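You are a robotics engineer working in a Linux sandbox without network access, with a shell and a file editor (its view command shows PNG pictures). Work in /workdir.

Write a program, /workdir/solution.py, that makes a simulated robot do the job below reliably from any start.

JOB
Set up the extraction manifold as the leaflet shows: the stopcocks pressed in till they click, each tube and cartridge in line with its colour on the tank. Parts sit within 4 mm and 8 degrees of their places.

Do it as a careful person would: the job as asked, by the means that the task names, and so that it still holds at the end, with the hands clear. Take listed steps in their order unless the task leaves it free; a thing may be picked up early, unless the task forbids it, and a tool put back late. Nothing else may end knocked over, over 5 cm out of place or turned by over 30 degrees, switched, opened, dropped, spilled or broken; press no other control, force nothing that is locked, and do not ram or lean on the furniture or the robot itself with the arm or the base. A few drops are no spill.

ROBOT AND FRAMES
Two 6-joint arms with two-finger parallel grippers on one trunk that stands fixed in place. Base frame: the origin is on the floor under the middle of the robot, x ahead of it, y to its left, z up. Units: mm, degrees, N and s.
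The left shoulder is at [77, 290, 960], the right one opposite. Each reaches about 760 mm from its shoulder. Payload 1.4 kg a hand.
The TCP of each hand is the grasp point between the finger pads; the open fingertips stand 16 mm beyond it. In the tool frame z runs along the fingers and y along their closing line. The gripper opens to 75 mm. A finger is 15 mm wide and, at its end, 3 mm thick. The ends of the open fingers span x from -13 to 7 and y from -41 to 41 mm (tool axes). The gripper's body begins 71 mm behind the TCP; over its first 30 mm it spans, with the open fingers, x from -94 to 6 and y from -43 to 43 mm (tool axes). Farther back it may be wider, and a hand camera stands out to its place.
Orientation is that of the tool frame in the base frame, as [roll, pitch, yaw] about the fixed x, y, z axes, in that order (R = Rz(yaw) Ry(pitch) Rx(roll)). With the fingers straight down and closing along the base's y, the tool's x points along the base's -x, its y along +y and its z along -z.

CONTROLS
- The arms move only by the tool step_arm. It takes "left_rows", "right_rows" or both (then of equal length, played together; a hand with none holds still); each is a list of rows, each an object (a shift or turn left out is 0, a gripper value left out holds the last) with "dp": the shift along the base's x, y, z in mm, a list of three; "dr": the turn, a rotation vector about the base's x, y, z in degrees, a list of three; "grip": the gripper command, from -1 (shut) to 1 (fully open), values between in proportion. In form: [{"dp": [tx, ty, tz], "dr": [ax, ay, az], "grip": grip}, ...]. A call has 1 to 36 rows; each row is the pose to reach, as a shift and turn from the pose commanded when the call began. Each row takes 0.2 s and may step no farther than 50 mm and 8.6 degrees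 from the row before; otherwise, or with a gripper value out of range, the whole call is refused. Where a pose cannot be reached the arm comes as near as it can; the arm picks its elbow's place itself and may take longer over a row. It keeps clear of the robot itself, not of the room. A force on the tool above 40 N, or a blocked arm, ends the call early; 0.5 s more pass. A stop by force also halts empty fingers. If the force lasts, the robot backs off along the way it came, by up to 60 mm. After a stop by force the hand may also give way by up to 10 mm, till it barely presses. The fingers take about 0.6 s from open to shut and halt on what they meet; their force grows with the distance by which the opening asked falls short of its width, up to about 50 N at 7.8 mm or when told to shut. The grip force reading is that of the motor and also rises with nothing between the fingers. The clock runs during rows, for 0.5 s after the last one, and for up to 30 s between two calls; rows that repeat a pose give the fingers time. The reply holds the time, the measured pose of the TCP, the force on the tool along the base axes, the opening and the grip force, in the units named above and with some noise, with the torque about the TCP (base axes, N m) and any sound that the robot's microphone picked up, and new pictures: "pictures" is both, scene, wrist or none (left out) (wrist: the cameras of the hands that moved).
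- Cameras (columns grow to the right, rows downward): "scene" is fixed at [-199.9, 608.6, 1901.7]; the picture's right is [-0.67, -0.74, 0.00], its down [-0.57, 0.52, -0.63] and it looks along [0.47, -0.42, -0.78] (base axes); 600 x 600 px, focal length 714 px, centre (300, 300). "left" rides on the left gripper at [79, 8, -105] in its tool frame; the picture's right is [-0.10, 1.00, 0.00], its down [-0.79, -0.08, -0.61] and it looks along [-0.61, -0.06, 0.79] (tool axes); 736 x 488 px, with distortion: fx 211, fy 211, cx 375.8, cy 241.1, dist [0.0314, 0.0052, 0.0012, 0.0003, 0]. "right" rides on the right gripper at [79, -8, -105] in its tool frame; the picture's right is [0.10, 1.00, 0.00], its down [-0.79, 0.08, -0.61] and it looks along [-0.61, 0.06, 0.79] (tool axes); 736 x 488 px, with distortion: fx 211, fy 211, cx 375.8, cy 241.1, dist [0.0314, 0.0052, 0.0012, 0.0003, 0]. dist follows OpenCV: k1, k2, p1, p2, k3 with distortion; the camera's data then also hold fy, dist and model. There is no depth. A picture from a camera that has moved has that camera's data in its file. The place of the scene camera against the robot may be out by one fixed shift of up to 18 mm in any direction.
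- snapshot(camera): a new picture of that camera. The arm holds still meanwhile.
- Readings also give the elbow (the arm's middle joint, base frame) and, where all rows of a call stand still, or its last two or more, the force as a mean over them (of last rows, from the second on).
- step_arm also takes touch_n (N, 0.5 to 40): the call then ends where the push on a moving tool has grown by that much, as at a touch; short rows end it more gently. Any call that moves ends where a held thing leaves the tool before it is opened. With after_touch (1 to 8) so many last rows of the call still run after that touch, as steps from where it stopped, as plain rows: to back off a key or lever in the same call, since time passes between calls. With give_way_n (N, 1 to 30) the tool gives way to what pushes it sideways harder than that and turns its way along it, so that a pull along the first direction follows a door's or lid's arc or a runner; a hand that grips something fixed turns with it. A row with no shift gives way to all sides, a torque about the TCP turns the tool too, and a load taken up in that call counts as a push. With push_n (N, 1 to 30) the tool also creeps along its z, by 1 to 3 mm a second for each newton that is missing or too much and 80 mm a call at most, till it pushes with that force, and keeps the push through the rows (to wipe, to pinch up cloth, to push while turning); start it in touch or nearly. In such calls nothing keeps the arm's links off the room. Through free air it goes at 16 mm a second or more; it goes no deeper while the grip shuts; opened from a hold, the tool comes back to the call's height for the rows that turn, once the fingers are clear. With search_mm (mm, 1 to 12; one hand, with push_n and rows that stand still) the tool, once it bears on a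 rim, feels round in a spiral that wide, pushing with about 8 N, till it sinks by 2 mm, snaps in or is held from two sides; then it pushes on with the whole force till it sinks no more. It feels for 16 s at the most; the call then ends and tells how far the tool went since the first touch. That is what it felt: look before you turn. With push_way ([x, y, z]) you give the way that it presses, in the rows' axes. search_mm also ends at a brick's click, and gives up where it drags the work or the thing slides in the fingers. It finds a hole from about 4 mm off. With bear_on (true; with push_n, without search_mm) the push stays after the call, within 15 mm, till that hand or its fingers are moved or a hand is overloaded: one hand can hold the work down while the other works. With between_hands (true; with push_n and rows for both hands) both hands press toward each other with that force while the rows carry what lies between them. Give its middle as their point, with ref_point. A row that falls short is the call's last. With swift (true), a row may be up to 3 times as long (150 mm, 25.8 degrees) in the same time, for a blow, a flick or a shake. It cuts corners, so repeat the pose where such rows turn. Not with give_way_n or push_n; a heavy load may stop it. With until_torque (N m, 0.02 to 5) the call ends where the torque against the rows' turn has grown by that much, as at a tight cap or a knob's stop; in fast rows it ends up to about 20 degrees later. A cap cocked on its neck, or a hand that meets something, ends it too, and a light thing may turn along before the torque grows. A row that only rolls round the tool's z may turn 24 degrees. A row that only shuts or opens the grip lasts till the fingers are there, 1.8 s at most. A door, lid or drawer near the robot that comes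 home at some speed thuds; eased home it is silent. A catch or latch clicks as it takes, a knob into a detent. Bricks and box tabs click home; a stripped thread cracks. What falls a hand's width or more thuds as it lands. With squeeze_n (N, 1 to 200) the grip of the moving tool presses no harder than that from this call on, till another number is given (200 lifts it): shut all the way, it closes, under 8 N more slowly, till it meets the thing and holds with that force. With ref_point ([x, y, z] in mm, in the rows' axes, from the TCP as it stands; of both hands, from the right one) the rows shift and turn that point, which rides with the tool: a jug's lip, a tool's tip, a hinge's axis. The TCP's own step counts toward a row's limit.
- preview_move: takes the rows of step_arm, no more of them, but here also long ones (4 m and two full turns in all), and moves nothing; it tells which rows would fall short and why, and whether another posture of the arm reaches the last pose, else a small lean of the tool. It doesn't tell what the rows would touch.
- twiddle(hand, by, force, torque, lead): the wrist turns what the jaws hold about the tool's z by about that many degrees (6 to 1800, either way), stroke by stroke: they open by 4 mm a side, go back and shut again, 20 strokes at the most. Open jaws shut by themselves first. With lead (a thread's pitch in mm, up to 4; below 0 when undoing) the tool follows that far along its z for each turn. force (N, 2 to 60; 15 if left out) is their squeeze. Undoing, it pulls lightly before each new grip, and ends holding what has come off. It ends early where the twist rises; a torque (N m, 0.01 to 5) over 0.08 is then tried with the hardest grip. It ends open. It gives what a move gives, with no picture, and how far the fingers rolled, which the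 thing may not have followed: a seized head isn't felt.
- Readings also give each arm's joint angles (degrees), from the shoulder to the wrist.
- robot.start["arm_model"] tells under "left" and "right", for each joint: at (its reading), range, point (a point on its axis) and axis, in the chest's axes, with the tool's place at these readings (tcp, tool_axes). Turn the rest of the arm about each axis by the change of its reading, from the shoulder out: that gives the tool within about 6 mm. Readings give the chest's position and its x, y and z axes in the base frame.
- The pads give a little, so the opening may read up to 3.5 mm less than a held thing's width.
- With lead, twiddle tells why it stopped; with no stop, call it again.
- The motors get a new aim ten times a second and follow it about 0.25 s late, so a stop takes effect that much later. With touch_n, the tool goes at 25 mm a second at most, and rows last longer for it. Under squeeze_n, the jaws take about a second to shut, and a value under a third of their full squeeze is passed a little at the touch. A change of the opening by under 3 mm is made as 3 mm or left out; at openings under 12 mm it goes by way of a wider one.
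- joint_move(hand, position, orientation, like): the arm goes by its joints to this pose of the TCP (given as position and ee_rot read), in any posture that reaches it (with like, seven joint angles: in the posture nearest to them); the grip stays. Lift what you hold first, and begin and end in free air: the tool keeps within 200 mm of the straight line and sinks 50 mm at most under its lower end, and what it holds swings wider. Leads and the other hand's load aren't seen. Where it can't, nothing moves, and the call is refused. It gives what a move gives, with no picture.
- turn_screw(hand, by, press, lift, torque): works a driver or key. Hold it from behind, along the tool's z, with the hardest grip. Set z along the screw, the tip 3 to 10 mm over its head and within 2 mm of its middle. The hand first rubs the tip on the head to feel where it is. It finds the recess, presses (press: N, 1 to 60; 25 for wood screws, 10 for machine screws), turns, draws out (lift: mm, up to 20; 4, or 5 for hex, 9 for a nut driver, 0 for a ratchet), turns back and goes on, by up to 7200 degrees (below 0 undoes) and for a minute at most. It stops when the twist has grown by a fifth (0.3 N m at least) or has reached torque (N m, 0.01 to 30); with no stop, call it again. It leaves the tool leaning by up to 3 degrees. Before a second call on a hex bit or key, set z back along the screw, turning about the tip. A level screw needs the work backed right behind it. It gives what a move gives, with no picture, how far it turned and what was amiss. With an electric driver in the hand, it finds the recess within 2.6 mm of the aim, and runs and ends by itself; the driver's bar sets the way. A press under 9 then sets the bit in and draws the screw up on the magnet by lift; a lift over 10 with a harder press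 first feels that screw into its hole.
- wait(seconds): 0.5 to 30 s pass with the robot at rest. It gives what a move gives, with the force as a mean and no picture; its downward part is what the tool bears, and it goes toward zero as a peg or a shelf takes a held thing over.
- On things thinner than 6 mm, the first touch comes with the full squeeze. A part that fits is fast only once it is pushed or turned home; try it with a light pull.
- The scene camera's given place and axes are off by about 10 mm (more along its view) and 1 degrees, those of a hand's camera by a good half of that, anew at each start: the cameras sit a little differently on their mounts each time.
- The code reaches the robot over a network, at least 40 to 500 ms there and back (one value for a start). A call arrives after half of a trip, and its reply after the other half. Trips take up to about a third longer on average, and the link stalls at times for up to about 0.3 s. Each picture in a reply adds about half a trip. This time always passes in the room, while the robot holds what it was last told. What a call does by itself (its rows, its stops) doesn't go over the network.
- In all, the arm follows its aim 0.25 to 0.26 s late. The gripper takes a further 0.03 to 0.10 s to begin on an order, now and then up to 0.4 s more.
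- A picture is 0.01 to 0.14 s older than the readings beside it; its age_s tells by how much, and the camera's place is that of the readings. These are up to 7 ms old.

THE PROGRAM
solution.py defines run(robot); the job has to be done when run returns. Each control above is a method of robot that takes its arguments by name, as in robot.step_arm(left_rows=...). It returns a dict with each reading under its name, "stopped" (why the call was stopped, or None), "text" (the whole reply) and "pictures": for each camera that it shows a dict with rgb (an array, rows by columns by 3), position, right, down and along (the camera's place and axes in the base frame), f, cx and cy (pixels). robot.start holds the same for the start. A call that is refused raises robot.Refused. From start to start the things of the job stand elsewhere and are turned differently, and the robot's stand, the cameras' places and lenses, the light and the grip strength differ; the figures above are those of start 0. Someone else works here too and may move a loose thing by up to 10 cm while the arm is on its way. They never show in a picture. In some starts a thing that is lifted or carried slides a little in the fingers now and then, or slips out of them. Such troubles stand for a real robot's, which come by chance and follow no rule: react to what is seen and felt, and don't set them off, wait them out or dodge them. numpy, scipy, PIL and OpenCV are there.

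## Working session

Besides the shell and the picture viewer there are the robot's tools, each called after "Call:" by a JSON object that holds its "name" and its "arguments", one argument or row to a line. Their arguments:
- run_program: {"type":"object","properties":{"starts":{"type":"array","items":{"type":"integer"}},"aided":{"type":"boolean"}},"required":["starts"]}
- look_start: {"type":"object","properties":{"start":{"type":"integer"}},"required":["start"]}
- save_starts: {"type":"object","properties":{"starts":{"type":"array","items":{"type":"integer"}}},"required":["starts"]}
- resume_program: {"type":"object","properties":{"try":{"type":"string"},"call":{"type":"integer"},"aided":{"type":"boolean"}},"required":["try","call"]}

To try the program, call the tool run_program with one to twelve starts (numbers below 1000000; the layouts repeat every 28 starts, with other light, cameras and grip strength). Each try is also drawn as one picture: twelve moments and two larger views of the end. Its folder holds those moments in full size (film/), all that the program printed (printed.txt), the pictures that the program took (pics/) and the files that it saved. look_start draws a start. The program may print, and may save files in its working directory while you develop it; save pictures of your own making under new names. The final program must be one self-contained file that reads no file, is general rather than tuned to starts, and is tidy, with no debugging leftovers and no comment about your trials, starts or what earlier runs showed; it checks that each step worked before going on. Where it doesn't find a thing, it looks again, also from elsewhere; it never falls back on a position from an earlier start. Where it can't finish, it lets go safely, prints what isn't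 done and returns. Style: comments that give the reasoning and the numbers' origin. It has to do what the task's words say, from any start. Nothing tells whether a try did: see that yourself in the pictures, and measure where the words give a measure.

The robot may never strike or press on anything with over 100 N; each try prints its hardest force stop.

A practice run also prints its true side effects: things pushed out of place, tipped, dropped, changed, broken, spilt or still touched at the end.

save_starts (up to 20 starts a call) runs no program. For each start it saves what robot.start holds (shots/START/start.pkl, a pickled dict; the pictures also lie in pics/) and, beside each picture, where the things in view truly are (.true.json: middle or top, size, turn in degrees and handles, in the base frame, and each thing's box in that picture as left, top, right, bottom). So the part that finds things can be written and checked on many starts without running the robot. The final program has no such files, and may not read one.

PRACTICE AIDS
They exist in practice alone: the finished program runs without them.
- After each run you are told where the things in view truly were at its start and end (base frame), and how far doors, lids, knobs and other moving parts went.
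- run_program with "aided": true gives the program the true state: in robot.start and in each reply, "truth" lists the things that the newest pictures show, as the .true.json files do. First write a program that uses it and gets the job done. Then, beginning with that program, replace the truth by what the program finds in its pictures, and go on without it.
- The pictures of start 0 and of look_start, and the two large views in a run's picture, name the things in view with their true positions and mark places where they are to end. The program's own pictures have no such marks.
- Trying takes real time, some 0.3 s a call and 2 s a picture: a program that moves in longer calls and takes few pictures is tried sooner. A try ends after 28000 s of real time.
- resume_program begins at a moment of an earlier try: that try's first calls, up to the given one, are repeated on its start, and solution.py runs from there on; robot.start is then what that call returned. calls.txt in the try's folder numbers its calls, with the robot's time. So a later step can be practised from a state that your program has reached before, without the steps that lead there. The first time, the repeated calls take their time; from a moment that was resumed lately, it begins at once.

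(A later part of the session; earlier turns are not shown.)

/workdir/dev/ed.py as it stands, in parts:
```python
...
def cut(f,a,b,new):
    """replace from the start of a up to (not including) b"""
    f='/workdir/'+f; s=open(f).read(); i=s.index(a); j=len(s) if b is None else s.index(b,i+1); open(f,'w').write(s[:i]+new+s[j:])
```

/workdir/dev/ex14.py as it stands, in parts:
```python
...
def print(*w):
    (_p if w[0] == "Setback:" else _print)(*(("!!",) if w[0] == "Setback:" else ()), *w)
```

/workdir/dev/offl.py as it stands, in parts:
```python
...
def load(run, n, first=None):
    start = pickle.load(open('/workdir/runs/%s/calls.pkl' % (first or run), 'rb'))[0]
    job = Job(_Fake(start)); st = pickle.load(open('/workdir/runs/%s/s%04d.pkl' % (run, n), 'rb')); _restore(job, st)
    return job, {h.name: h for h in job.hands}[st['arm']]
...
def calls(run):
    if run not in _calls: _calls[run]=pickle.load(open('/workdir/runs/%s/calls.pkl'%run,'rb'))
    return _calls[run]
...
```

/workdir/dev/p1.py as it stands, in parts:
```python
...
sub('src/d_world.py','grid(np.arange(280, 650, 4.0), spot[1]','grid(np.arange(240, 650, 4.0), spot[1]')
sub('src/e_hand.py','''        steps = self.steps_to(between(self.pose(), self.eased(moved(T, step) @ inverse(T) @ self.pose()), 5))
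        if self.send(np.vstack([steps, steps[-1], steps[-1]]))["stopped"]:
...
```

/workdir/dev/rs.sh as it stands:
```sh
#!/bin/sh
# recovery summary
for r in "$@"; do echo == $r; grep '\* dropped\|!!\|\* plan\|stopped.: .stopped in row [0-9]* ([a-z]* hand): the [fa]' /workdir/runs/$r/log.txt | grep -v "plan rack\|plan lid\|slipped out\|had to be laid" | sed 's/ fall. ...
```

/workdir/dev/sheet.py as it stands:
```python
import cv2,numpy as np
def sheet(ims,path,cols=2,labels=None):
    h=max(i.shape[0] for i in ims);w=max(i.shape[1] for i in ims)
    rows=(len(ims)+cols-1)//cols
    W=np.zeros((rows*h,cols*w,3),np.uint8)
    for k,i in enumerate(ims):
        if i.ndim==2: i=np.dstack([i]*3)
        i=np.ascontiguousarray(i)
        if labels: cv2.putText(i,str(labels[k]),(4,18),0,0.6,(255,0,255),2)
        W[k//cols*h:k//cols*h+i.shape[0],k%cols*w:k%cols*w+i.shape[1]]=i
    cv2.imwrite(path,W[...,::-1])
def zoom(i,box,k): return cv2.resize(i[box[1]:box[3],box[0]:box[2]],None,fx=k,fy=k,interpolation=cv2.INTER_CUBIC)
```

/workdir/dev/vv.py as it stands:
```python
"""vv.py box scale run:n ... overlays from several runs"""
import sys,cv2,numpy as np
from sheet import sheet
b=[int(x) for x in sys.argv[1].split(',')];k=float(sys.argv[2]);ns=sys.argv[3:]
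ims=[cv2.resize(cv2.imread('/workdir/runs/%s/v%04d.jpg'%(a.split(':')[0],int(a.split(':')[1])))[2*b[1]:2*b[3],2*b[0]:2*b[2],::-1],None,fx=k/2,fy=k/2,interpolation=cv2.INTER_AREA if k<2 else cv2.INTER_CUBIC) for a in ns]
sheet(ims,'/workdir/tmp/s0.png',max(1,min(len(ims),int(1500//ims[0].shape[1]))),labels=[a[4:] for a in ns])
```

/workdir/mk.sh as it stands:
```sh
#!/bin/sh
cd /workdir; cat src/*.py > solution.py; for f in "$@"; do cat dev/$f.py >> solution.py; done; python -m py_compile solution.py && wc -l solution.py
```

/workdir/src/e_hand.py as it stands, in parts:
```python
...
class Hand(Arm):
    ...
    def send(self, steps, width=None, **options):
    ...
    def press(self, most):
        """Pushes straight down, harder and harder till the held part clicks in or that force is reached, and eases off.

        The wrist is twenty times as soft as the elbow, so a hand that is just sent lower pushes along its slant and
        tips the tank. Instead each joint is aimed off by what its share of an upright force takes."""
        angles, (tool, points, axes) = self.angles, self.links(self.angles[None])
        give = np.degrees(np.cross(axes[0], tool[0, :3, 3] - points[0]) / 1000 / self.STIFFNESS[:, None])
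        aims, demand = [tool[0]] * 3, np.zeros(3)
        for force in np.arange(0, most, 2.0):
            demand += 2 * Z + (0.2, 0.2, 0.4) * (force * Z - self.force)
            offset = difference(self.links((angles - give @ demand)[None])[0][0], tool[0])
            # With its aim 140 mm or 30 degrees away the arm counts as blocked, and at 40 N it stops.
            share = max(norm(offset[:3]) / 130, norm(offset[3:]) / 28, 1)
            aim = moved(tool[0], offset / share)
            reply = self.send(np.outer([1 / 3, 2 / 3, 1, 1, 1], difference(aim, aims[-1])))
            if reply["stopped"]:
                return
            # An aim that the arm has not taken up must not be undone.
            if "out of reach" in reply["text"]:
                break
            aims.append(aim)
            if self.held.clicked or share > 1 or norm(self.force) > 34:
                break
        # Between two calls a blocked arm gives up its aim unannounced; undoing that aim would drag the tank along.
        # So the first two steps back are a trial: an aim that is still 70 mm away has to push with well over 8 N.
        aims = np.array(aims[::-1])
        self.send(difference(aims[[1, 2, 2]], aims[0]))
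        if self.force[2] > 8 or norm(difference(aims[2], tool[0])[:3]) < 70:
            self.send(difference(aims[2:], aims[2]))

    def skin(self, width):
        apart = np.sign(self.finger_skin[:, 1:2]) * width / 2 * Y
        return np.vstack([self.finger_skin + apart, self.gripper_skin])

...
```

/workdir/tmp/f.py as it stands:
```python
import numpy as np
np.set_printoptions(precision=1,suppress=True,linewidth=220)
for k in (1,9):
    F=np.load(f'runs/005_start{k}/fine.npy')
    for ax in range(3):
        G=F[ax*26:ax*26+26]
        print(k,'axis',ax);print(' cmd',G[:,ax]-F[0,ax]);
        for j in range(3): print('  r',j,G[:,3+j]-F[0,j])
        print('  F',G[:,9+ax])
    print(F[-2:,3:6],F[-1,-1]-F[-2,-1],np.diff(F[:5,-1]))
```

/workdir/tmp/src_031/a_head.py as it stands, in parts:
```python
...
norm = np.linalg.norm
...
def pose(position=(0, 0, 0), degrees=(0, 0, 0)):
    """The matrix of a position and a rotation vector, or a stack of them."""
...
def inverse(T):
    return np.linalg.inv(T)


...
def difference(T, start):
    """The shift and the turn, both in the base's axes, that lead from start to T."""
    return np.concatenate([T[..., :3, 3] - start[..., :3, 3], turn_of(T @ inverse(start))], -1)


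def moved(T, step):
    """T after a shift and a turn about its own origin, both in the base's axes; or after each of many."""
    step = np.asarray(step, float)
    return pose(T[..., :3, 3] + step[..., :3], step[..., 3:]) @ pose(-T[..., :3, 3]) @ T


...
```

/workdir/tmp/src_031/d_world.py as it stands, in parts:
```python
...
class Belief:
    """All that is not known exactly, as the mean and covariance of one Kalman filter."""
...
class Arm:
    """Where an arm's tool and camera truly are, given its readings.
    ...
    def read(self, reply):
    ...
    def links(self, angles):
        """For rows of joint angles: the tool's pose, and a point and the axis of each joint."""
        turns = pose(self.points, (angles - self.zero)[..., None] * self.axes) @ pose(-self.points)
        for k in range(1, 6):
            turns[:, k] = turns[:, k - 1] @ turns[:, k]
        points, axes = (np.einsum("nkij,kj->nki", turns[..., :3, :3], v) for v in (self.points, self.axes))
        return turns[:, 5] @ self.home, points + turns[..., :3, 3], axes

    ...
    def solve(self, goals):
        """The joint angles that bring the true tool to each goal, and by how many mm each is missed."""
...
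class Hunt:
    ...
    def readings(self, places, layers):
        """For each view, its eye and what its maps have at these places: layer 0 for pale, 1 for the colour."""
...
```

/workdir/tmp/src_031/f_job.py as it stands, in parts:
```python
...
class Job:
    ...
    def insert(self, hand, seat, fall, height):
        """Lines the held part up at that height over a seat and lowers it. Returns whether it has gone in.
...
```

```bash
cd /workdir/runs; sh ../dev/rs.sh 031_start7 2>/dev/null | cut -c1-200 | tail -40; awk '$1>=660 && $1<=716' 031_start7/log.txt | grep -E '^[0-9]* (\*|!!|  look)|EXTRA' | cut -c1-190
```

```text
== 031_start7
73 plan tube 14 left (50, 40) seat r [8. 5.5];96 dropped tube 14 [476.5 176.2 807. ];110 !! tube or its place is out of reach;110 !! FAILED tube the tube or its place is out of reach;111 plan tube 12 
668 * lower stopcock 3.0 [ 1.2  0.8  4.7  0.2 -0.7 -0.1] [ 3.   1.5 -1.7]
669   look r jump [ 0.7 -0.3 -0.3] tank 0.77 tube B 0.56 rack 0.51 lid 0.80 tube 0.05 stopc 0.86
670   look l jump [-0.1 -0.1 -0.1] tank 0.98 tube B 1.00 rack 0.43 lid 0.85 tube 0.97 stopc 0.80
677 * lower stopcock 0.8 [ 1.4  0.9  2.9  0.2 -1.1  0.2] [ 4.2  2.7 -2. ]
691     step r 5 [-10.2  -5.6  -6.5] [-1.4  2.5 -0.2]  -> [573.0, -35.0, 895.5] F [1.6, 0.7, 2.7] w 11.3 52.7 ('EXTRA', {'stopped': 'stopped in row 5 (right hand): the arm was blocked; the c
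691 * press False 25.2 [ 2.2  0.6 27.1]
693 * release lid [-0.6 -1.2 -0.9 -0.1 -0.4 -0.8] rack [ 0.4 -1.2 -0.5  0.  -0.7 -0.3] real 2681 cpu 439
694   look r jump [ 0.4  0.4 -0.6] tank 0.91 rack 0.58 lid 0.82 tube 0.23 stopc 0.86
695   look l jump [-0.  -0.3 -0.2] tank 0.99 tube B 1.00 rack 0.46 lid 0.92 tube 0.97 stopc 0.77
695 !! Setback: the stopcock is not where it should be
698 * search r stopcock False [563.6 -45.1 875.4] -86.0
698 * search r stopcock False [564.  -45.3 876.7] -155.0
698   look r jump [-0.1 -0.4  0.4] finge 1.00 tank 1.00 tube B 0.83 cartrB 1.00 rack 0.52 lid 0.93 tube 1.00 stopc 0.84 cartr 0.84
700 * search r stopcock False [563.4 -45.2 875.4] -86.1
700 * search r stopcock True [563.8 -44.8 880.8] -50.4
700   look r jump [-0.5  0.4  0.2] finge 1.00 tank 0.99 cartrB 0.99 rack 0.54 lid 0.97 stopc 0.64 cartr 0.87
702   look r jump [-0.5  1.3 -0.4] finge 0.99 tank 0.99 cartrB 0.99 rack 0.54 lid 0.91 stopc 0.77 cartr 0.80
702 * plan stopcock 16 right (100, 45) seat fall 0 room [8. 7.] slack [66.9 68.9]
704   look r jump [ 1.  -0.7 -0.3] tank 0.72 rack 0.43 lid 0.60 stopc 0.32
704 !! Setback: the stopcock is not where it should be
706 * search r stopcock False [563.4 -45.2 875.4] -86.1
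706 * search r stopcock False [563.8 -45.3 876.7] -155.1
706   look r jump [-0.1 -0.6  0. ] finge 1.00 tank 1.00 tube B 0.86 cartrB 0.97 rack 0.53 lid 0.92 tube 1.00 stopc 0.91 cartr 0.88
708 * search r stopcock False [563.4 -45.2 875.4] -86.1
708 * search r stopcock True [563.8 -44.7 880.9] -50.4
708   look r jump [-0.2 -0.   0.3] finge 1.00 tank 1.00 cartrB 0.99 rack 0.47 lid 0.97 stopc 0.68 cartr 0.85
710   look r jump [-0.5  1.5 -0.4] finge 0.99 tank 1.00 cartrB 1.00 rack 0.53 lid 0.91 tube 0.00 stopc 0.68 cartr 0.83
710 * plan stopcock 16 right (100, 45) seat fall 0 room [8. 7.] slack [67.5 68.8]
712   look r jump [ 1.1 -1.  -0.2] tank 0.79 rack 0.39 lid 0.75 stopc 0.50
712 !! Setback: the stopcock is not where it should be
712 !! FAILED stopcock the stopcock is not where it should be
713 * plan cartridge 23 right (130, 60) seat fall 0 room [8. 8.] slack [323.1  42.2]
715   look r jump [ 0.3  0.4 -0.3] tank 0.95 cartrB 0.82 rack 0.40 lid 0.60 tube 0.00 stopc 0.89 cartr 0.99
```

```bash
cd /workdir/dev; awk '$1>=677 && $1<=694' ../runs/031_start7/log.txt | cut -c1-190; python vv.py 220,120,520,360 1.6 031_start7:670 031_start7:694 031_start7:695 031_start7:700 031_start7:702 031_start7:704
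```

```text
677     step r 3 [0.  0.  4.2] [0. 0. 0.]  -> [565.8, -36.9, 898.5] F [4.4, 2.5, -2.1] w 11.3 52.9 
677 * lower stopcock 0.8 [ 1.4  0.9  2.9  0.2 -1.1  0.2] [ 4.2  2.7 -2. ]
678     step r 5 [-5.3 -3.5 -8.6] [-1.1  1.8 -0.3]  -> [564.9, -38.2, 897.5] F [4.3, 2.6, 1.5] w 11.3 52.7 
679     step r 5 [-3.9 -3.  -6.5] [-0.9  1.3 -0.3]  -> [564.5, -38.0, 896.6] F [5.4, 2.4, 3.8] w 11.3 52.8 
680     step r 5 [-3.4 -3.1 -6. ] [-0.9  1.1 -0.3]  -> [564.4, -38.7, 894.9] F [0.7, 1.0, 7.8] w 11.3 53.6 
681     step r 5 [-4.  -2.4 -5.1] [-0.7  1.2 -0.1]  -> [564.1, -40.2, 893.8] F [1.3, 1.2, 9.6] w 11.3 52.7 
682     step r 5 [-4.  -2.3 -4.7] [-0.7  1.2 -0.1]  -> [563.6, -40.0, 893.3] F [0.3, 1.2, 9.1] w 11.3 53.6 
683     step r 5 [-6.3 -3.5 -7.1] [-1.   1.8 -0.2]  -> [563.4, -39.7, 892.4] F [-0.8, -0.6, 12.3] w 11.3 53.1 
684     step r 5 [-5.6 -2.7 -5.6] [-0.8  1.6 -0.1]  -> [563.3, -40.1, 891.6] F [-0.5, -0.4, 15.1] w 11.3 53.1 
685     step r 5 [-6.1 -3.2 -5.8] [-0.9  1.7 -0.1]  -> [562.0, -41.4, 889.0] F [-2.4, -1.2, 19.1] w 11.3 53.0 
686     step r 5 [-5.1 -2.1 -3.9] [-0.6  1.3 -0. ]  -> [561.1, -41.1, 888.3] F [-0.1, -0.1, 18.2] w 11.3 53.2 
687     step r 5 [-6.4 -3.2 -5.4] [-0.9  1.7 -0.1]  -> [560.8, -41.5, 887.1] F [2.2, 0.4, 21.3] w 11.3 53.3 
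688     step r 5 [-4.6 -2.8 -4.1] [-0.8  1.2 -0.1]  -> [559.7, -40.6, 884.0] F [1.2, 1.4, 21.1] w 11.3 52.5 
689     step r 5 [-8.4 -5.1 -6.8] [-1.3  2.1 -0.2]  -> [559.5, -41.8, 881.8] F [4.7, 2.1, 21.4] w 11.3 53.0 
690     step r 5 [-8.3 -5.  -6.6] [-1.4  2.  -0.2]  -> [559.1, -42.0, 880.2] F [-0.3, 0.1, 25.2] w 11.3 53.2 
691     step r 5 [-10.2  -5.6  -6.5] [-1.4  2.5 -0.2]  -> [573.0, -35.0, 895.5] F [1.6, 0.7, 2.7] w 11.3 52.7 ('EXTRA', {'stopped': 'stopped in row 5 (right hand): the arm was blocked; the c
691 * press False 25.2 [ 2.2  0.6 27.1]
692     step r 2 [0. 0. 0.] [0. 0. 0.]  -> [560.8, -41.8, 882.4] F [1.0, 0.0, 0.5] w 25.3 0.0 
693     step r 7 [-24.7 -21.   23.1] [0. 0. 0.]  -> [535.6, -64.4, 902.1] F [4.1, 1.8, -1.1] w 25.3 0.1 
693 * release lid [-0.6 -1.2 -0.9 -0.1 -0.4 -0.8] rack [ 0.4 -1.2 -0.5  0.  -0.7 -0.3] real 2681 cpu 439
694   look r jump [ 0.4  0.4 -0.6] tank 0.91 rack 0.58 lid 0.82 tube 0.23 stopc 0.86
```

View /workdir/tmp/s0.png

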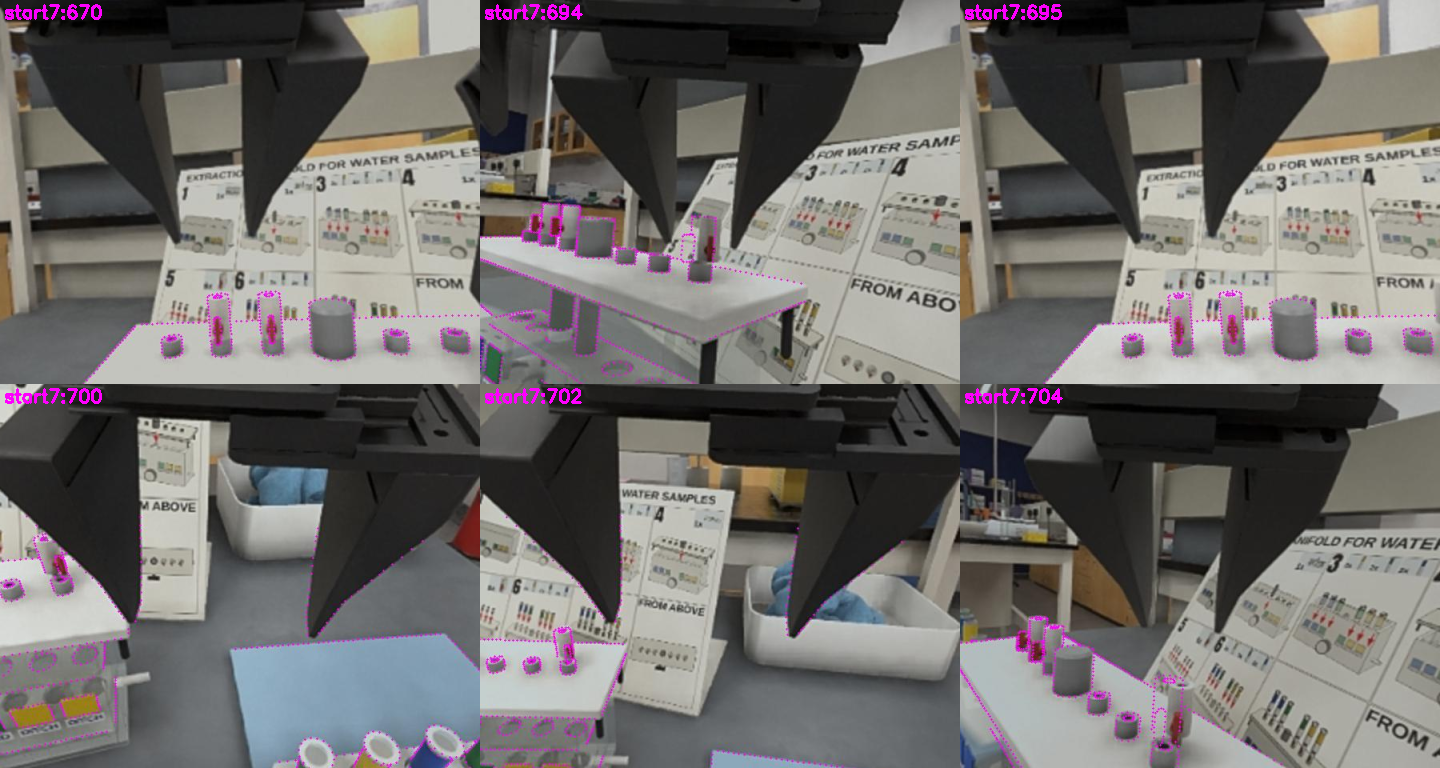

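```bash
cd /workdir/runs; cat > ../dev/t72.py <<'E'
import pickle,glob,re,numpy as np,sys
from scipy.spatial.transform import Rotation as R
np.set_printoptions(precision=1,suppress=True,linewidth=200)
out=[]
for d in sorted(glob.glob('/workdir/runs/0[23]*_start*')):
    try: st,calls=pickle.load(open(d+'/calls.pkl','rb')); log=open(d+'/log.txt').read()
    except Exception: continue
    rd=lambda r,h:(np.array(r[h+'_position'],float),R.from_euler('xyz',r[h+'_ee_rot'],degrees=True))
    cmd={h:rd(st,h) for h in ('left','right')}; hist=[]; ok={'left':1,'right':1}
    for n,(name,k,r) in enumerate(calls,1):
        for h in cmd:
            rows=k.get(h+'_rows')
            if rows:
                cmd[h]=(cmd[h][0]+rows[-1]['dp'],R.from_rotvec(rows[-1]['dr'],degrees=True)*cmd[h][1])
                if 'out of reach' in r['text'] or 'would meet' in r['text'] or 'short' in r['text']: ok[h]=0
        hist.append((dict(cmd),dict(ok)))
        if r['stopped']:
            for h in cmd:
                if k.get(h+'_rows'): ok[h]=0
    for m in re.finditer(r'^(\d+) \* press (True|False)',log,re.M):
        n=int(m.group(1)); c=calls[n-1]; h='left' if 'left_rows' in c[1] else 'right'; rows=c[1][h+'_rows']
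        bl=len(rows)==5 and rows[-1]==rows[-2] and rows[-2]==rows[-3]
        j=n-1 if bl else n-2
        p,Q=rd(calls[j-bl][2],h); a,A=hist[j][0][h]
        k=len(rows)-2; s=calls[n-2-k][2]
        e=np.linalg.norm(np.array(c[2][h+'_position'])-s[h+'_position'])
        s0=hist[n-2-k][0][h][0]-s[h+'_position']
        out.append((d[-14:],n,h[0],'BLOCK' if bl else 'RESET' if e>20 else '',hist[j][1][h],round(np.linalg.norm(a-p),1),round(np.degrees((A*Q.inv()).magnitude()),1),s0,calls[j-bl][2][h+'_force'],calls[j-bl][2][h+'_wrist_torque']))
for key in (5,6):
    out.sort(key=lambda o:-o[key]*o[4]); print()
    for i,o in enumerate(out):
        if i<10 or o[3]: print(i,*o)
E
python ../dev/t72.py
```

```text
0 uns/031_start7 691 r BLOCK 1 124.5 27.0 [-58.5 -29.1 -56.9] [-0.3, 0.1, 25.2] [0.06, -0.26, -0.01]
1 s/030_start213 503 r  1 117.5 25.0 [-0.4 -0.5 -4.9] [2.0, 1.4, 21.2] [0.2, -0.26, -0.03]
2 s/028_start203 526 r  1 116.6 24.9 [-1.  -2.2 -5. ] [3.8, 2.8, 21.5] [0.19, -0.31, -0.05]
3 ns/031_start12 706 r RESET 1 116.2 25.2 [-2.2 -2.5 -5.3] [1.1, 0.6, 25.1] [0.21, -0.14, -0.01]
4 s/030_start212 707 r  1 116.0 25.2 [-2.3 -1.2 -4.5] [3.7, 2.0, 22.3] [0.25, -0.24, 0.0]
5 s/026_start140 582 r  1 115.9 25.1 [-2.3 -2.2 -4.5] [3.8, 2.4, 23.8] [0.01, -0.26, -0.01]
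6 s/030_start218 510 r  1 115.5 24.8 [ 0.3  0.8 -1.3] [6.4, 5.1, 20.6] [0.1, -0.19, -0.01]
7 s/028_start211 460 r  1 115.3 25.2 [-0.   1.2 -5.5] [4.3, 3.4, 22.5] [0.23, -0.33, -0.02]
8 ns/020_start73 466 r  1 114.8 24.3 [-0.9  0.2 -1.8] [6.2, 5.5, 20.7] [0.09, -0.18, -0.07]
9 s/030_start214 486 r  1 114.5 24.7 [ 0.   0.7 -0.7] [5.7, 4.4, 21.6] [0.13, -0.21, 0.0]
26 ns/020_start58 544 l BLOCK 1 112.7 24.3 [-57.1  21.6 -51.4] [7.4, -2.8, 20.5] [-0.14, -0.28, 0.0]
386 ns/025_start12 407 l RESET 0 185.8 42.1 [ 98.9 116.5 -57.5] [1.4, -1.3, 9.8] [-0.02, 0.0, -0.02]

0 uns/031_start7 691 r BLOCK 1 124.5 27.0 [-58.5 -29.1 -56.9] [-0.3, 0.1, 25.2] [0.06, -0.26, -0.01]
1 s/030_start221 583 r  1 113.9 25.5 [-3.   0.6 -4. ] [3.8, 2.0, 22.0] [0.07, -0.24, -0.03]
2 s/026_start143 540 r  1 113.0 25.5 [-2.5 -0.4 -2.8] [5.6, 3.3, 22.0] [0.11, -0.29, -0.01]
3 s/028_start202 507 l  1 113.7 25.3 [-0.2  0.  -2.4] [6.4, -2.2, 25.0] [-0.11, -0.23, -0.02]
4 ns/020_start76 526 l  1 112.3 25.3 [-0.4 -0.3 -1.2] [6.1, -3.6, 25.5] [-0.18, -0.19, -0.03]
5 s/030_start216 570 l  1 111.6 25.3 [ 0.1 -0.1 -1.8] [5.1, -2.4, 24.6] [-0.21, -0.16, 0.04]
6 ns/031_start12 706 r RESET 1 116.2 25.2 [-2.2 -2.5 -5.3] [1.1, 0.6, 25.1] [0.21, -0.14, -0.01]
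7 s/030_start212 707 r  1 116.0 25.2 [-2.3 -1.2 -4.5] [3.7, 2.0, 22.3] [0.25, -0.24, 0.0]
8 s/028_start211 460 r  1 115.3 25.2 [-0.   1.2 -5.5] [4.3, 3.4, 22.5] [0.23, -0.33, -0.02]
9 s/028_start205 539 r  1 112.3 25.2 [-0.5 -0.4 -2.3] [3.3, 0.3, 24.2] [0.17, -0.38, 0.0]
50 ns/020_start58 544 l BLOCK 1 112.7 24.3 [-57.1  21.6 -51.4] [7.4, -2.8, 20.5] [-0.14, -0.28, 0.0]
386 ns/025_start12 407 l RESET 0 185.8 42.1 [ 98.9 116.5 -57.5] [1.4, -1.3, 9.8] [-0.02, 0.0, -0.02]
```

```bash
cd /workdir; ./mk.sh; cd dev; export OMP_NUM_THREADS=1 OPENBLAS_NUM_THREADS=1; python - <<'E'
import re
s=open('t72.py').read()
s=s.replace("out=[]","import sys; sys.path.insert(0,'/workdir')\nimport solution as S\nout=[]",1)
s=s.replace("        k=len(rows)-2;","""        if np.linalg.norm(a-p)<100: continue
        arm=S.Arm(S.Belief(),h,st); arm.read(calls[j-bl][2]); q=arm.angles.copy(); G=S.pose(a,A.as_rotvec(degrees=True))@S.inverse(arm.reading)@arm.links(q[None])[0][0]
        for _ in range(30):
            tool,pts,ax=arm.links(q[None]); J=np.concatenate([np.cross(np.radians(ax[0]),tool[0,:3,3]-pts[0]),ax[0]],1).T
            q=q+0.5*np.linalg.solve(J,S.difference(G,tool[0]))
        dq=q-arm.angles
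        k=len(rows)-2;""")
s=s.replace(",s0,calls",",round(np.abs(dq).max(),1),dq,calls").replace("for key in (5,6)","for key in (7,)").replace("i<10","i<16")
open('t73.py','w').write(s)
E
python t73.py
```

```text
1874 solution.py

0 uns/031_start7 691 r BLOCK 1 124.5 27.0 22.6 [-0.1  2.4  1.9 22.6  2.5  0.1] [-0.3, 0.1, 25.2] [0.06, -0.26, -0.01]
1 s/028_start202 507 l  1 113.7 25.3 21.8 [-0.1  2.2  1.2 21.8  1.1 -0.4] [6.4, -2.2, 25.0] [-0.11, -0.23, -0.02]
2 ns/020_start62 468 l  1 110.9 24.6 21.7 [-0.1  1.8  1.1 21.7  0.9 -0.5] [6.4, -4.3, 22.6] [-0.09, -0.19, 0.03]
3 s/026_start143 540 r  1 113.0 25.5 21.7 [ 0.1  2.4  0.9 21.7 -3.6 -0.5] [5.6, 3.3, 22.0] [0.11, -0.29, -0.01]
4 ns/020_start58 486 l  1 111.6 25.2 21.6 [-0.1  2.4  1.2 21.6  1.5 -0.1] [5.6, -2.3, 29.4] [0.06, -0.28, 0.02]
5 s/030_start213 503 r  1 117.5 25.0 21.6 [ 0.   2.3  1.  21.6 -0.7 -0.2] [2.0, 1.4, 21.2] [0.2, -0.26, -0.03]
6 s/030_start221 583 r  1 113.9 25.5 21.6 [ 0.2  2.2  1.3 21.6 -3.7 -0.4] [3.8, 2.0, 22.0] [0.07, -0.24, -0.03]
7 ns/020_start76 526 l  1 112.3 25.3 21.5 [-0.   1.9  1.6 21.5  4.   0.3] [6.1, -3.6, 25.5] [-0.18, -0.19, -0.03]
8 s/028_start211 460 r  1 115.3 25.2 21.5 [ 0.1  2.3  1.3 21.5 -1.8  0.2] [4.3, 3.4, 22.5] [0.23, -0.33, -0.02]
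9 ns/020_start71 502 r  1 112.8 24.9 21.4 [ 0.   2.3  1.  21.4 -3.  -0.1] [5.6, 4.3, 22.1] [0.16, -0.25, -0.01]
10 s/021_start119 487 r  1 112.9 24.5 21.4 [-0.1  2.4  0.6 21.4 -0.8 -0.1] [6.0, 4.8, 19.6] [0.16, -0.26, -0.02]
11 s/030_start214 486 r  1 114.5 24.7 21.4 [ 0.   2.3  0.9 21.4 -1.5 -0.1] [5.7, 4.4, 21.6] [0.13, -0.21, 0.0]
12 s/030_start218 510 r  1 115.5 24.8 21.4 [-0.   2.2  1.2 21.4 -1.6 -0. ] [6.4, 5.1, 20.6] [0.1, -0.19, -0.01]
13 ns/031_start12 706 r RESET 1 116.2 25.2 21.4 [-0.   2.1  1.6 21.4  1.4  0.1] [1.1, 0.6, 25.1] [0.21, -0.14, -0.01]
14 s/026_start165 470 r  1 114.2 24.8 21.3 [ 0.   2.1  1.3 21.3 -1.3 -0.3] [1.8, 3.4, 21.2] [0.09, -0.22, 0.01]
15 s/030_start212 707 r  1 116.0 25.2 21.3 [ 0.1  2.2  1.7 21.3 -1.5  0.3] [3.7, 2.0, 22.3] [0.25, -0.24, 0.0]
27 ns/020_start58 544 l BLOCK 1 112.7 24.3 21.0 [-0.   1.5  1.9 21.   0.6 -0.1] [7.4, -2.8, 20.5] [-0.14, -0.28, 0.0]
96 ns/025_start12 407 l RESET 0 185.8 42.1 56.3 [-16.8  40.1 -56.3  55.5 -14.4  18.2] [1.4, -1.3, 9.8] [-0.02, 0.0, -0.02]
```

```bash
cd /workdir/dev; awk '$1>=541 && $1<=546' ../runs/020_start58/log.txt | cut -c1-170; awk '$1>=529 && $1<=531' ../runs/020_start58/log.txt | cut -c1-170; PYTHONPATH=. python - <<'E'
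from ed import *
cut('src/e_hand.py','        aims, demand = [tool[0]] * 3, np.zeros(3)\n','    def skin(self, width):','''        aims, readings, demand = [tool[0]] * 3, [self.reading], np.zeros(3)
        for force in np.arange(0, most, 2.0):
            demand += 2 * Z + (0.2, 0.2, 0.4) * (force * Z - self.force)
            offset = difference(self.links((angles - give @ demand)[None])[0][0], tool[0])
            # With its aim some 135 mm or 29 degrees away the arm counts as blocked, and at 40 N it stops.
            share = max(norm(offset[:3]) / 126, norm(offset[3:]) / 27, 1)
            aim = moved(tool[0], offset / share)
            reply = self.send(np.outer([1 / 3, 2 / 3, 1, 1, 1], difference(aim, aims[0])))
            # An aim that the arm has not taken up must not be undone.
            if reply["stopped"] or "out of reach" in reply["text"]:
                break
            aims.insert(0, aim)
            readings.insert(0, self.reading)
            if self.held.clicked or share > 1 or norm(self.force) > 34:
                break
        if not reply["stopped"] or "blocked" in reply["stopped"]:
            self.ease_off(np.array(aims), readings, bool(reply["stopped"]))

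    def ease_off(self, aims, readings, blocked):
        """Takes a push back the way it came, given its aims and readings from the last to the first.

        A blocked arm takes its reading as its aim, and between two calls it does so unannounced. Going all the way back
        would then drag the tank along, so two steps come first: an aim still 70 mm away pushes with well over 8 N."""
        trial = difference(aims[[1, 2, 2]], aims[0])
        self.send(trial)
        if blocked or self.force[2] < 8 and norm(difference(aims[2], aims[-1])[:3]) > 70:
            self.send(np.outer((0.5, 1, 1), difference(readings[-1], moved(readings[0], trial[-1]))))
        else:
            self.send(difference(aims[2:], aims[2]))

''')
E
cd ../runs; awk '$1>=560 && $1<=632' 031_start9/log.txt | grep -E '^[0-9]* (\*|!!)|EXTRA|JUMP' | cut -c1-190; echo;  awk '$1>=815 && $1<=858' 031_start9/log.txt | grep -E '^[0-9]* (\*|!!|  look)|EXTRA|JUMP' | cut -c1-190
```

```text
541     step l 5 [-6.9  2.5 -4.7] [0.6 1.7 0. ]  -> [555.8, 117.6, 889.0] F [0.7, -1.2, 20.3] w 11.5 60.6 
542     step l 5 [-8.8  3.  -5.4] [0.8 2.1 0. ]  -> [555.9, 120.1, 887.5] F [3.6, -2.1, 19.1] w 11.5 60.0 
543     step l 5 [-11.6   4.3  -6.7] [1.1 2.8 0. ]  -> [554.4, 119.0, 883.8] F [7.4, -2.8, 20.5] w 11.5 59.9 
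544     step l 5 [-4.6  2.  -1.5] [0.5 1.  0. ]  -> [566.8, 115.0, 897.9] F [-2.0, 0.5, 2.7] w 11.5 60.0 ('EXTRA', {'stopped': 'stopped in row 5 (left hand): the arm was 
544 * press False 20.5 [ 5.9 -2.5 18.4]
545     step l 2 [0. 0. 0.] [0. 0. 0.]  -> [556.6, 118.6, 886.5] F [-1.8, 0.4, -0.6] w 19.3 0.1 
546     step l 7 [ 0.1  0.4 40.2] [ 0. -0.  0.]  -> [553.8, 120.0, 922.8] F [-1.1, 0.5, -1.0] w 19.3 0.2 
546 * release lid [-0.8  0.4 -1.1  0.  -0.1  0.6] rack [ 2.1  1.5 -0.7  0.  -0.6  0.2] real 1456 cpu 150
529     step l 7 [ 34.  -12.3  36.6] [ -3.6 -10.   -0.2]  -> [563.1, 115.5, 899.5] F [1.1, -1.3, 0.6] w 11.5 60.1 
529 * press feel 9.5 [ 1.1 -1.3  0.6]
530   JUMP l scene [1. 1. 0. 0. 0. 0.]
530   look l jump [ 0.9  0.8 -0.4] tank 0.92 cartrB 0.77 rack 0.31 lid 0.98 tube 0.00 stopc 0.88 stopc* 0.59 held [-0.2 -0.6  0.2 -1.3  0.3  0. ]
531   look r jump [ 0.   0.  -0.1] tank 0.80 tube B 1.00 rack 0.00 lid 0.85 stopc 0.83 stopc* 0.86 held [-0.1 -0.3 -0.4 -1.3  0.5 -0. ]
531 * lower stopcock 0.8 [-1.1  0.2  0.8  1.6  4.3 -0.6] [ 1.3 -0.2  1.1]
563 * plan stopcock 16 left (-58, 112) ('lay', array([411.3,   9.4, 746.2]), -140) fall 3 room [-3.1 -4.2] slack [81.1 -inf]
573 !! Setback: the left hand pushes on something
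573 * plan stopcock 16 right (-76, 116) ('lay', array([400. , -14.7, 746.2]), 89) fall 3 room [-4.   3.3] slack [183.  217.2]
586 !! Setback: the fingers have missed the stopcock
588 * search r stopcock False [ 370.5 -219.   751.8] -88.0
590 * search r stopcock False [ 370.5 -219.1  751.8] -88.0
592 * search r stopcock False [ 370.5 -219.1  751.8] -88.0
592 * best 3 (array([ 324.9, -150.7,  746.7]), [0.98, -0.22, -0.01], [0.21, 0.92, 0.33])
594 * search r stopcock True [ 324.9 -150.5  746.6] 77.5
596 * plan stopcock 16 left (-24, 118) ('lay', array([406.2,  13.3, 746.2]), -115) fall 3 room [-2.2 -2.3] slack [66.6 67.3]
599 !! Setback: the stopcock is not where it should be
603 * search r stopcock False [ 370.5 -219.1  751.8] -88.0
605 * search r stopcock False [ 370.5 -219.1  751.8] -88.0
607 * search r stopcock False [ 370.5 -219.1  751.8] -88.0
607 * best 3 (array([ 325.3, -150.8,  745.8]), [0.98, -0.22, -0.02], [0.22, 0.94, 0.28])
609 * search r stopcock True [ 325.6 -150.8  745.8] 83.5
611 * plan stopcock 16 left (-23, 117) ('lay', array([411.3,   9.4, 746.2]), -140) fall 3 room [-3.1 -2.3] slack [65.9 -inf]
615 !! Setback: the stopcock is not where it should be
619 * search r stopcock False [ 370.6 -219.1  751.8] -88.0
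621 * search r stopcock False [ 370.6 -219.1  751.8] -88.0
623 * search r stopcock False [ 370.6 -219.1  751.8] -88.0
623 * best 3 (array([ 325.1, -150.5,  745.3]), [0.98, -0.21, 0.01], [0.21, 0.95, 0.22])
625 * search r stopcock True [ 325.2 -150.7  745.2] 70.8
627 * plan stopcock 16 left (-42, 127) ('lay', array([406.2,  13.3, 746.2]), -115) fall 3 room [-1.3 -8.7] slack [138. -inf]
630 !! Setback: the stopcock is not where it should be
630 !! FAILED stopcock the stopcock is not where it should be
632 * plan stopcock 17 right (120, 35) seat fall 0 room [6.3 6.9] slack [311.8  58.8]

815   look r jump [-0.3  0.  -0.2] finge 1.00 cartrB 0.06 stopc 0.18 cartr 0.03
815 * plan cartridge 26 right (150, 60) ('lay', array([419.8,  16.6, 749.8]), -140) fall 3 room [5.4 6.9] slack [123.9 192.8]
817   look r jump [-6.  0.  6.] cartrB 0.07 stopc 0.00 cartr 0.00
817 !! Setback: the cartridge is not where it should be
820 * search r cartridge False [ 440.6 -376.9  747.9] -88.2
820   look r jump [-1.1 -0.7  0.8] finge 1.00 cartrB 0.05 rack 0.80 lid 0.86 stopc 0.00 cartr 0.00
822 * search r cartridge False [ 440.6 -376.9  747.9] -88.2
822   look r jump [ 0.  -0.1 -0.2] finge 0.96 cartrB 0.02 rack 0.46 lid 0.87 stopc 0.00 cartr 0.00
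824 * search r cartridge False [ 440.6 -376.9  747.9] -88.2
824   look r jump [ 0.4 -0.4 -0.3] finge 1.00 cartrB 0.07 rack 0.76 lid 0.96 stopc 0.05 cartr 0.00
824 * best 3 (array([ 449. , -405.5,  746.4]), [0.2, 0.11, 0.97], [0.91, -0.38, -0.14])
826 * search r cartridge True [ 449.2 -403.3  747. ] -111.6
826   look r jump [-0.4 -0.1 -0.2] finge 1.00 cartrB 0.04 lid 1.00 stopc 0.14 cartr 0.00
828   look r jump [0.2 0.1 0.1] finge 1.00 cartrB 0.07 stopc 0.14 cartr 0.09
828 * plan cartridge 26 right (150, 65) seat fall 0 room [5.2 8. ] slack [290.5  37.5]
830   look r jump [ 0.5 -2.4 -1.6] cartrB 0.14 rack 0.10 lid 0.71 stopc 0.64 cartr 0.07
834   look r jump [ 0.3 -0.7 -0.4] cartrB 0.21 lid 0.80 stopc 0.17 cartr 0.16
839   look r jump [-3.9 -5.3 -2.3] cartrB 0.40 lid 0.79 stopc 0.23 cartr 0.24
839 * pick cartridge 16.0 [-0.8 -0.3  0.3  0.1 -0.1  0.2]
841   look r jump [-6.2 -7.2 -1.2] cartrB 0.43 rack 0.23 lid 0.79 stopc 0.32 cartr 0.15
842     step r 6 [  1.1   0.4 144.3] [-0.  0.  0.]  -> [444.5, -397.4, 986.5] F [-0.2, 0.7, -1.3] w 29.8 0.2 ('EXTRA', {'heard': 'thud'})
843 * dropped cartridge 26 [ 447.7 -403.7  934.2]
844 !! Setback: the cartridge has slipped out of the fingers
846   look r jump [-0.1 -1.8  1.1] finge 1.00 cartrB 0.02 rack 0.74 lid 0.88 stopc 0.00 cartr 0.00
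848   look r jump [-0.2 -0.3 -0.2] finge 1.00 cartrB 0.02 rack 0.56 lid 0.81 stopc 0.00 cartr 0.00
850   look r jump [ 0.2 -0.2 -0.3] finge 1.00 cartrB 0.04 rack 0.67 lid 0.97 stopc 0.00 cartr 0.00
850 * best 3 (array([ 451.8, -408. ,  745.8]), [0.11, 0.19, 0.98], [0.17, -0.97, 0.17])
852 * search r cartridge True [ 452.  -404.8  745.9] -171.1
852   look r jump [-0.2 -0.3 -0.2] finge 1.00 cartrB 0.06 lid 1.00 stopc 0.18 cartr 0.00
854   look r jump [ 0.1 -0.1  0. ] finge 1.00 cartrB 0.05 stopc 0.18 cartr 0.04
854 * plan cartridge 26 right (-140, 60) ('lay', array([419.8,  16.6, 749.8]), -140) fall 3 room [3.5 6.1] slack [124.9 191.6]
856   look r jump [-6. -4. -6.] cartrB 0.22 stopc 0.00 cartr 0.04
856 !! Setback: the cartridge is not where it should be
856 !! FAILED cartridge the cartridge is not where it should be
858 * plan cartridge 25 right (140, 40) seat fall 0 room [8. 8.] slack [271.   56.4]
```

```bash
cd /workdir/runs; for r in 026 028 030; do grep -H -E "look .*(tube B|cartrB) 0\.(0|1|2[0-4])" ${r}_start*/log.txt | cut -c1-170; done | head -50; echo; grep -h -E "!! Setback" 02[0168]_*/log.txt 030*/log.txt | sed 's/^[0-9]* //; s/[0-9.]\+ mm.*//' | sort | uniq -c | sort -rn
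```

```text
026_start140/log.txt:299   look l jump [-0.3 -0.9  0.2] tank 0.85 tube B 1.00 cartrB 0.12 rack 0.48 tube 0.43
026_start142/log.txt:253   look r jump [ 0.2 -0.3  0.3] tank 0.80 cartrB 0.18 rack 0.57 tube 0.82
026_start142/log.txt:277   look l jump [-0.7 -0.7  0.1] tank 0.91 tube B 1.00 cartrB 0.00 rack 0.51 tube 0.84
026_start142/log.txt:280   look l jump [ 0.  -0.4  0.3] tank 0.89 tube B 1.00 cartrB 0.15 rack 0.52 tube 0.84
026_start142/log.txt:294   look l jump [-0.1 -0.1  0.1] tank 0.94 tube B 1.00 cartrB 0.14 rack 0.62 tube 0.65
026_start142/log.txt:299   look l jump [ 0.2  0.7 -0.4] tank 0.94 tube B 1.00 cartrB 0.07 rack 0.58 tube 0.82
026_start142/log.txt:455   look l jump [ 0.  -0.5  0.1] tank 0.91 cartrB 0.00 rack 0.08 lid 0.87 stopc 0.86
026_start142/log.txt:458   look l jump [-0.   0.  -0.3] tank 0.72 cartrB 0.00 rack 0.09 lid 0.87 stopc 0.91
026_start142/log.txt:465   look l jump [0.3 0.5 0.2] tank 0.90 cartrB 0.00 rack 0.17 lid 0.86 stopc 0.82
026_start142/log.txt:504   look l jump [ 0.1 -0.7 -0.2] tank 0.92 cartrB 0.12 rack 0.18 lid 0.86 stopc 0.89
026_start142/log.txt:507   look l jump [ 0.1 -0.1 -0. ] tank 0.92 cartrB 0.11 rack 0.26 lid 0.88 tube 0.00 stopc 0.95
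026_start142/log.txt:517   look l jump [-0.1 -0.3  1. ] tank 0.96 cartrB 0.06 rack 0.29 lid 0.91 tube 0.00 stopc 0.93
026_start142/log.txt:525   look l jump [-0.   0.  -0.3] tank 0.99 cartrB 0.06 rack 0.27 lid 0.90 tube 0.18 stopc 0.84
026_start142/log.txt:857   look r jump [-0.   0.4 -0.9] tube B 0.00 lid 0.86 stopc 0.45 cartr 0.67
026_start142/log.txt:863   look r jump [ 0.   0.3 -0.4] tube B 0.00 lid 0.88 stopc 0.45 cartr 0.67
026_start142/log.txt:872   look r jump [ 0.2 -0.   0.2] tube B 0.15 lid 0.88 stopc 0.52 cartr 0.57
026_start143/log.txt:288   look l jump [-0.3 -0.3 -0.5] tank 0.87 tube B 1.00 cartrB 0.14 rack 0.60 tube 0.63
026_start144/log.txt:99   look l jump [ 0.   1.6 -0.6] cartrB 0.22 rack 0.78 stopc 0.50 cartr 0.59
026_start144/log.txt:115   look l jump [-0.7 -0.1  0.2] cartrB 0.12 rack 0.78 stopc 0.36
026_start152/log.txt:266   look l jump [ 0.4  0.8 -0.3] tank 0.86 tube B 1.00 cartrB 0.23 rack 0.55 tube 0.82
026_start152/log.txt:455   look l jump [-0.2 -0.2  0.3] tank 0.92 cartrB 0.09 rack 0.05 lid 0.89 stopc 0.86
026_start152/log.txt:458   look l jump [-0.1 -0.2 -0.2] tank 0.97 cartrB 0.17 rack 0.17 lid 0.90 stopc 0.82
026_start152/log.txt:548   look r jump [ 0.1 -0.1 -0.6] tube B 0.09 rack 0.00 lid 0.92 stopc 0.52
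026_start152/log.txt:550   look r jump [ 0.   0.1 -0. ] tube B 0.09 rack 0.00 lid 0.91 stopc 0.55
026_start152/log.txt:568   look r jump [ 0.3 -0.  -0.1] tube B 0.09 rack 0.00 lid 0.92 stopc 0.59
028_start200/log.txt:98   look l jump [-0.   0.4  0.3] cartrB 0.18 rack 0.67 stopc 0.25 cartr 0.38
028_start200/log.txt:112   look l jump [ 0.1  0.6 -0.3] cartrB 0.20 rack 0.90 stopc 0.73 cartr 0.00
028_start200/log.txt:375   look l jump [0.7 1.5 0.3] tank 0.88 tube B 0.20 cartrB 1.00 rack 0.46 tube 0.68 cartr 0.71
028_start202/log.txt:216   look l jump [-0.7 -0.7 -0.2] tank 0.88 cartrB 0.00 rack 0.65 tube 0.94
028_start202/log.txt:219   look l jump [-0.2 -0.1 -0.2] tank 0.84 cartrB 0.24 rack 0.61 tube 0.97
028_start202/log.txt:222   look l jump [0.5 0.9 0.1] tank 0.88 cartrB 0.17 rack 0.67 tube 0.97
028_start202/log.txt:225   look l jump [0.1 0.5 0.1] tank 0.87 cartrB 0.22 rack 0.69 tube 0.97
028_start202/log.txt:241   look l jump [ 0.1 -0.1  0.3] tank 0.96 cartrB 0.06 rack 0.74 tube 0.97
028_start202/log.txt:268   look l jump [0.7 1.3 0.3] tank 0.96 cartrB 0.00 rack 0.64 tube 0.82
028_start202/log.txt:271   look l jump [-0.2 -0.1 -0.7] tank 0.98 cartrB 0.00 rack 0.65 tube 0.79
028_start202/log.txt:277   look l jump [-0.1 -0.2  0.3] tank 0.96 cartrB 0.23 rack 0.62 tube 0.78
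028_start202/log.txt:453   look l jump [ 0.2 -0.5  0. ] tank 0.95 cartrB 0.00 rack 0.27 lid 0.86 tube 0.41 stopc 0.77
028_start202/log.txt:456   look l jump [-0.1 -0.5  0.2] tank 0.97 cartrB 0.00 rack 0.29 lid 0.88 tube 0.29 stopc 0.91
028_start202/log.txt:571   look r jump [-0.1  0.5 -0.4] tube B 0.10 rack 0.16 lid 0.84 stopc 0.61
028_start202/log.txt:573   look r jump [ 0.1  0.1 -0.1] tube B 0.10 rack 0.12 lid 0.85 stopc 0.61
028_start202/log.txt:597   look r jump [ 0.   0.4 -0. ] tube B 0.10 rack 0.08 lid 0.86 stopc 0.64
028_start204/log.txt:264   look l jump [-0.2 -0.3 -0.1] tank 0.94 tube B 1.00 cartrB 0.20 rack 0.55 tube 0.87
028_start205/log.txt:35   look l jump [-0.2 -0.4 -0.5] finge 0.96 tank 1.00 cartrB 0.06 tube 1.00 stopc 0.18 cartr 0.27
028_start205/log.txt:38   look l jump [-0.  -0.1 -0.1] finge 0.91 tank 0.98 cartrB 0.06 tube 1.00 stopc 0.16 cartr 0.28
028_start205/log.txt:194   look l jump [ 0.5 -0.6 -0.3] tank 0.98 cartrB 0.23 rack 0.65 tube 0.87 cartr 0.63
028_start205/log.txt:242   look l jump [ 0.2 -0.2 -0.4] tank 0.99 cartrB 0.19 rack 0.69 tube 0.97
028_start206/log.txt:60   look r jump [ 0.2 -0.5 -0.8] tank 0.95 tube B 0.90 cartrB 0.00 rack 0.82 lid 0.82 tube 0.68
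028_start206/log.txt:467   look r jump [ 0.3 -0.5 -0.5] tank 1.00 tube B 0.10 rack 0.26 lid 0.80 tube 0.00 stopc 0.55
028_start208/log.txt:427   look l jump [-0.  -0.3  0.2] tank 0.99 cartrB 0.00 rack 0.21 lid 0.84 stopc 0.82
028_start208/log.txt:430   look l jump [ 0.  -0.3  0.2] tank 0.98 cartrB 0.00 rack 0.28 lid 0.86 stopc 0.86

     50 !! Setback: the stopcock has not clicked
     24 !! Setback: the stopcock is not found
     15 !! Setback: the cartridge is not found
     10 !! Setback: the fingers have missed the stopcock
      8 !! Setback: the stopcock or its place is out of reach
      8 !! Setback: the stopcock is not where it should be
      6 !! Setback: the stopcock has slipped out of the fingers
      4 !! Setback: the right hand has met something on its way
      4 !! Setback: the lid is not where it should be
      3 !! Setback: the stopcock sits 
      3 !! Setback: the rack is not where it should be
      3 !! Setback: the cartridge is not where it should be
      2 !! Setback: the tube is not where it should be
      2 !! Setback: the tube is not found
      2 !! Setback: the tube has slipped out of the fingers
      2 !! Setback: the tube does not go in
      2 !! Setback: the tank is not where it should be
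      2 !! Setback: the stopcock does not go in
      2 !! Setback: the rack has slipped out of the fingers
      2 !! Setback: the cartridge had to be laid elsewhere first
      1 !! Setback: the tube had to be laid elsewhere first
      1 !! Setback: the tank is not found
      1 !! Setback: the stopcock had to be laid elsewhere first
      1 !! Setback: the rack does not go in
      1 !! Setback: the lid has slipped out of the fingers
      1 !! Setback: the lid does not go in
```

```bash
cd /workdir/dev; awk '$1>=594 && $1<=600' ../runs/031_start9/log.txt | cut -c1-170; python vv.py 100,60,636,488 0.9 031_start9:594 031_start9:596 031_start9:599 031_start9:615 031_start9:630 031_start9:566 2>&1 | tail -1 || true; ls ../runs/031_start9/v05[6-9]*
```

```text
594 * search r stopcock True [ 324.9 -150.5  746.6] 77.5
594   look r jump [-0.4  0.1 -0.2] finge 0.97 tank 1.00 cartrB 0.21 rack 0.63 stopc 0.00 cartr 0.01
595     step r 4 [-51.6  -1.7  82.5] [ 0.1 -0.9  0. ]  -> [213.0, -160.9, 969.2] F [-0.2, 0.2, -1.3] w 74.6 0.0 
596   look r jump [ 0.  -0.3 -0.1] finge 0.97 tank 1.00 cartrB 0.16 lid 0.82 stopc 0.00 cartr 0.00
596 * plan stopcock 16 left (-24, 118) ('lay', array([406.2,  13.3, 746.2]), -115) fall 3 room [-2.2 -2.3] slack [66.6 67.3]
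597     step r 13 [ 152.2 -265.7   27.4] [ 0.1 -7.7 -0.2]  -> [364.8, -425.9, 997.8] F [-1.8, 0.8, -1.4] w 74.6 0.0 
598     step l 25 [ -16.4 -575.7 -203.2] [  2.6  -0.4 -40. ]  -> [346.5, -150.8, 796.3] F [-2.2, 5.1, 0.5] w 37.0 0.1 
599   look l jump [-5.7 -0.2 -4.9] tank 0.46 cartrB 0.29 rack 0.13 lid 0.24 stopc 0.45 cartr 0.11
599 !! Setback: the stopcock is not where it should be
600     step l 25 [ 20.8 578.8 204.4] [-2.6  0.5 39.5]  -> [366.5, 429.5, 998.0] F [-0.5, 0.3, -0.9] w 37.0 0.1 
../runs/031_start9/v0560.jpg
../runs/031_start9/v0563.jpg
../runs/031_start9/v0566.jpg
../runs/031_start9/v0570.jpg
../runs/031_start9/v0577.jpg
../runs/031_start9/v0580.jpg
../runs/031_start9/v0588.jpg
../runs/031_start9/v0590.jpg
../runs/031_start9/v0592.jpg
../runs/031_start9/v0594.jpg
../runs/031_start9/v0596.jpg
../runs/031_start9/v0599.jpg
```

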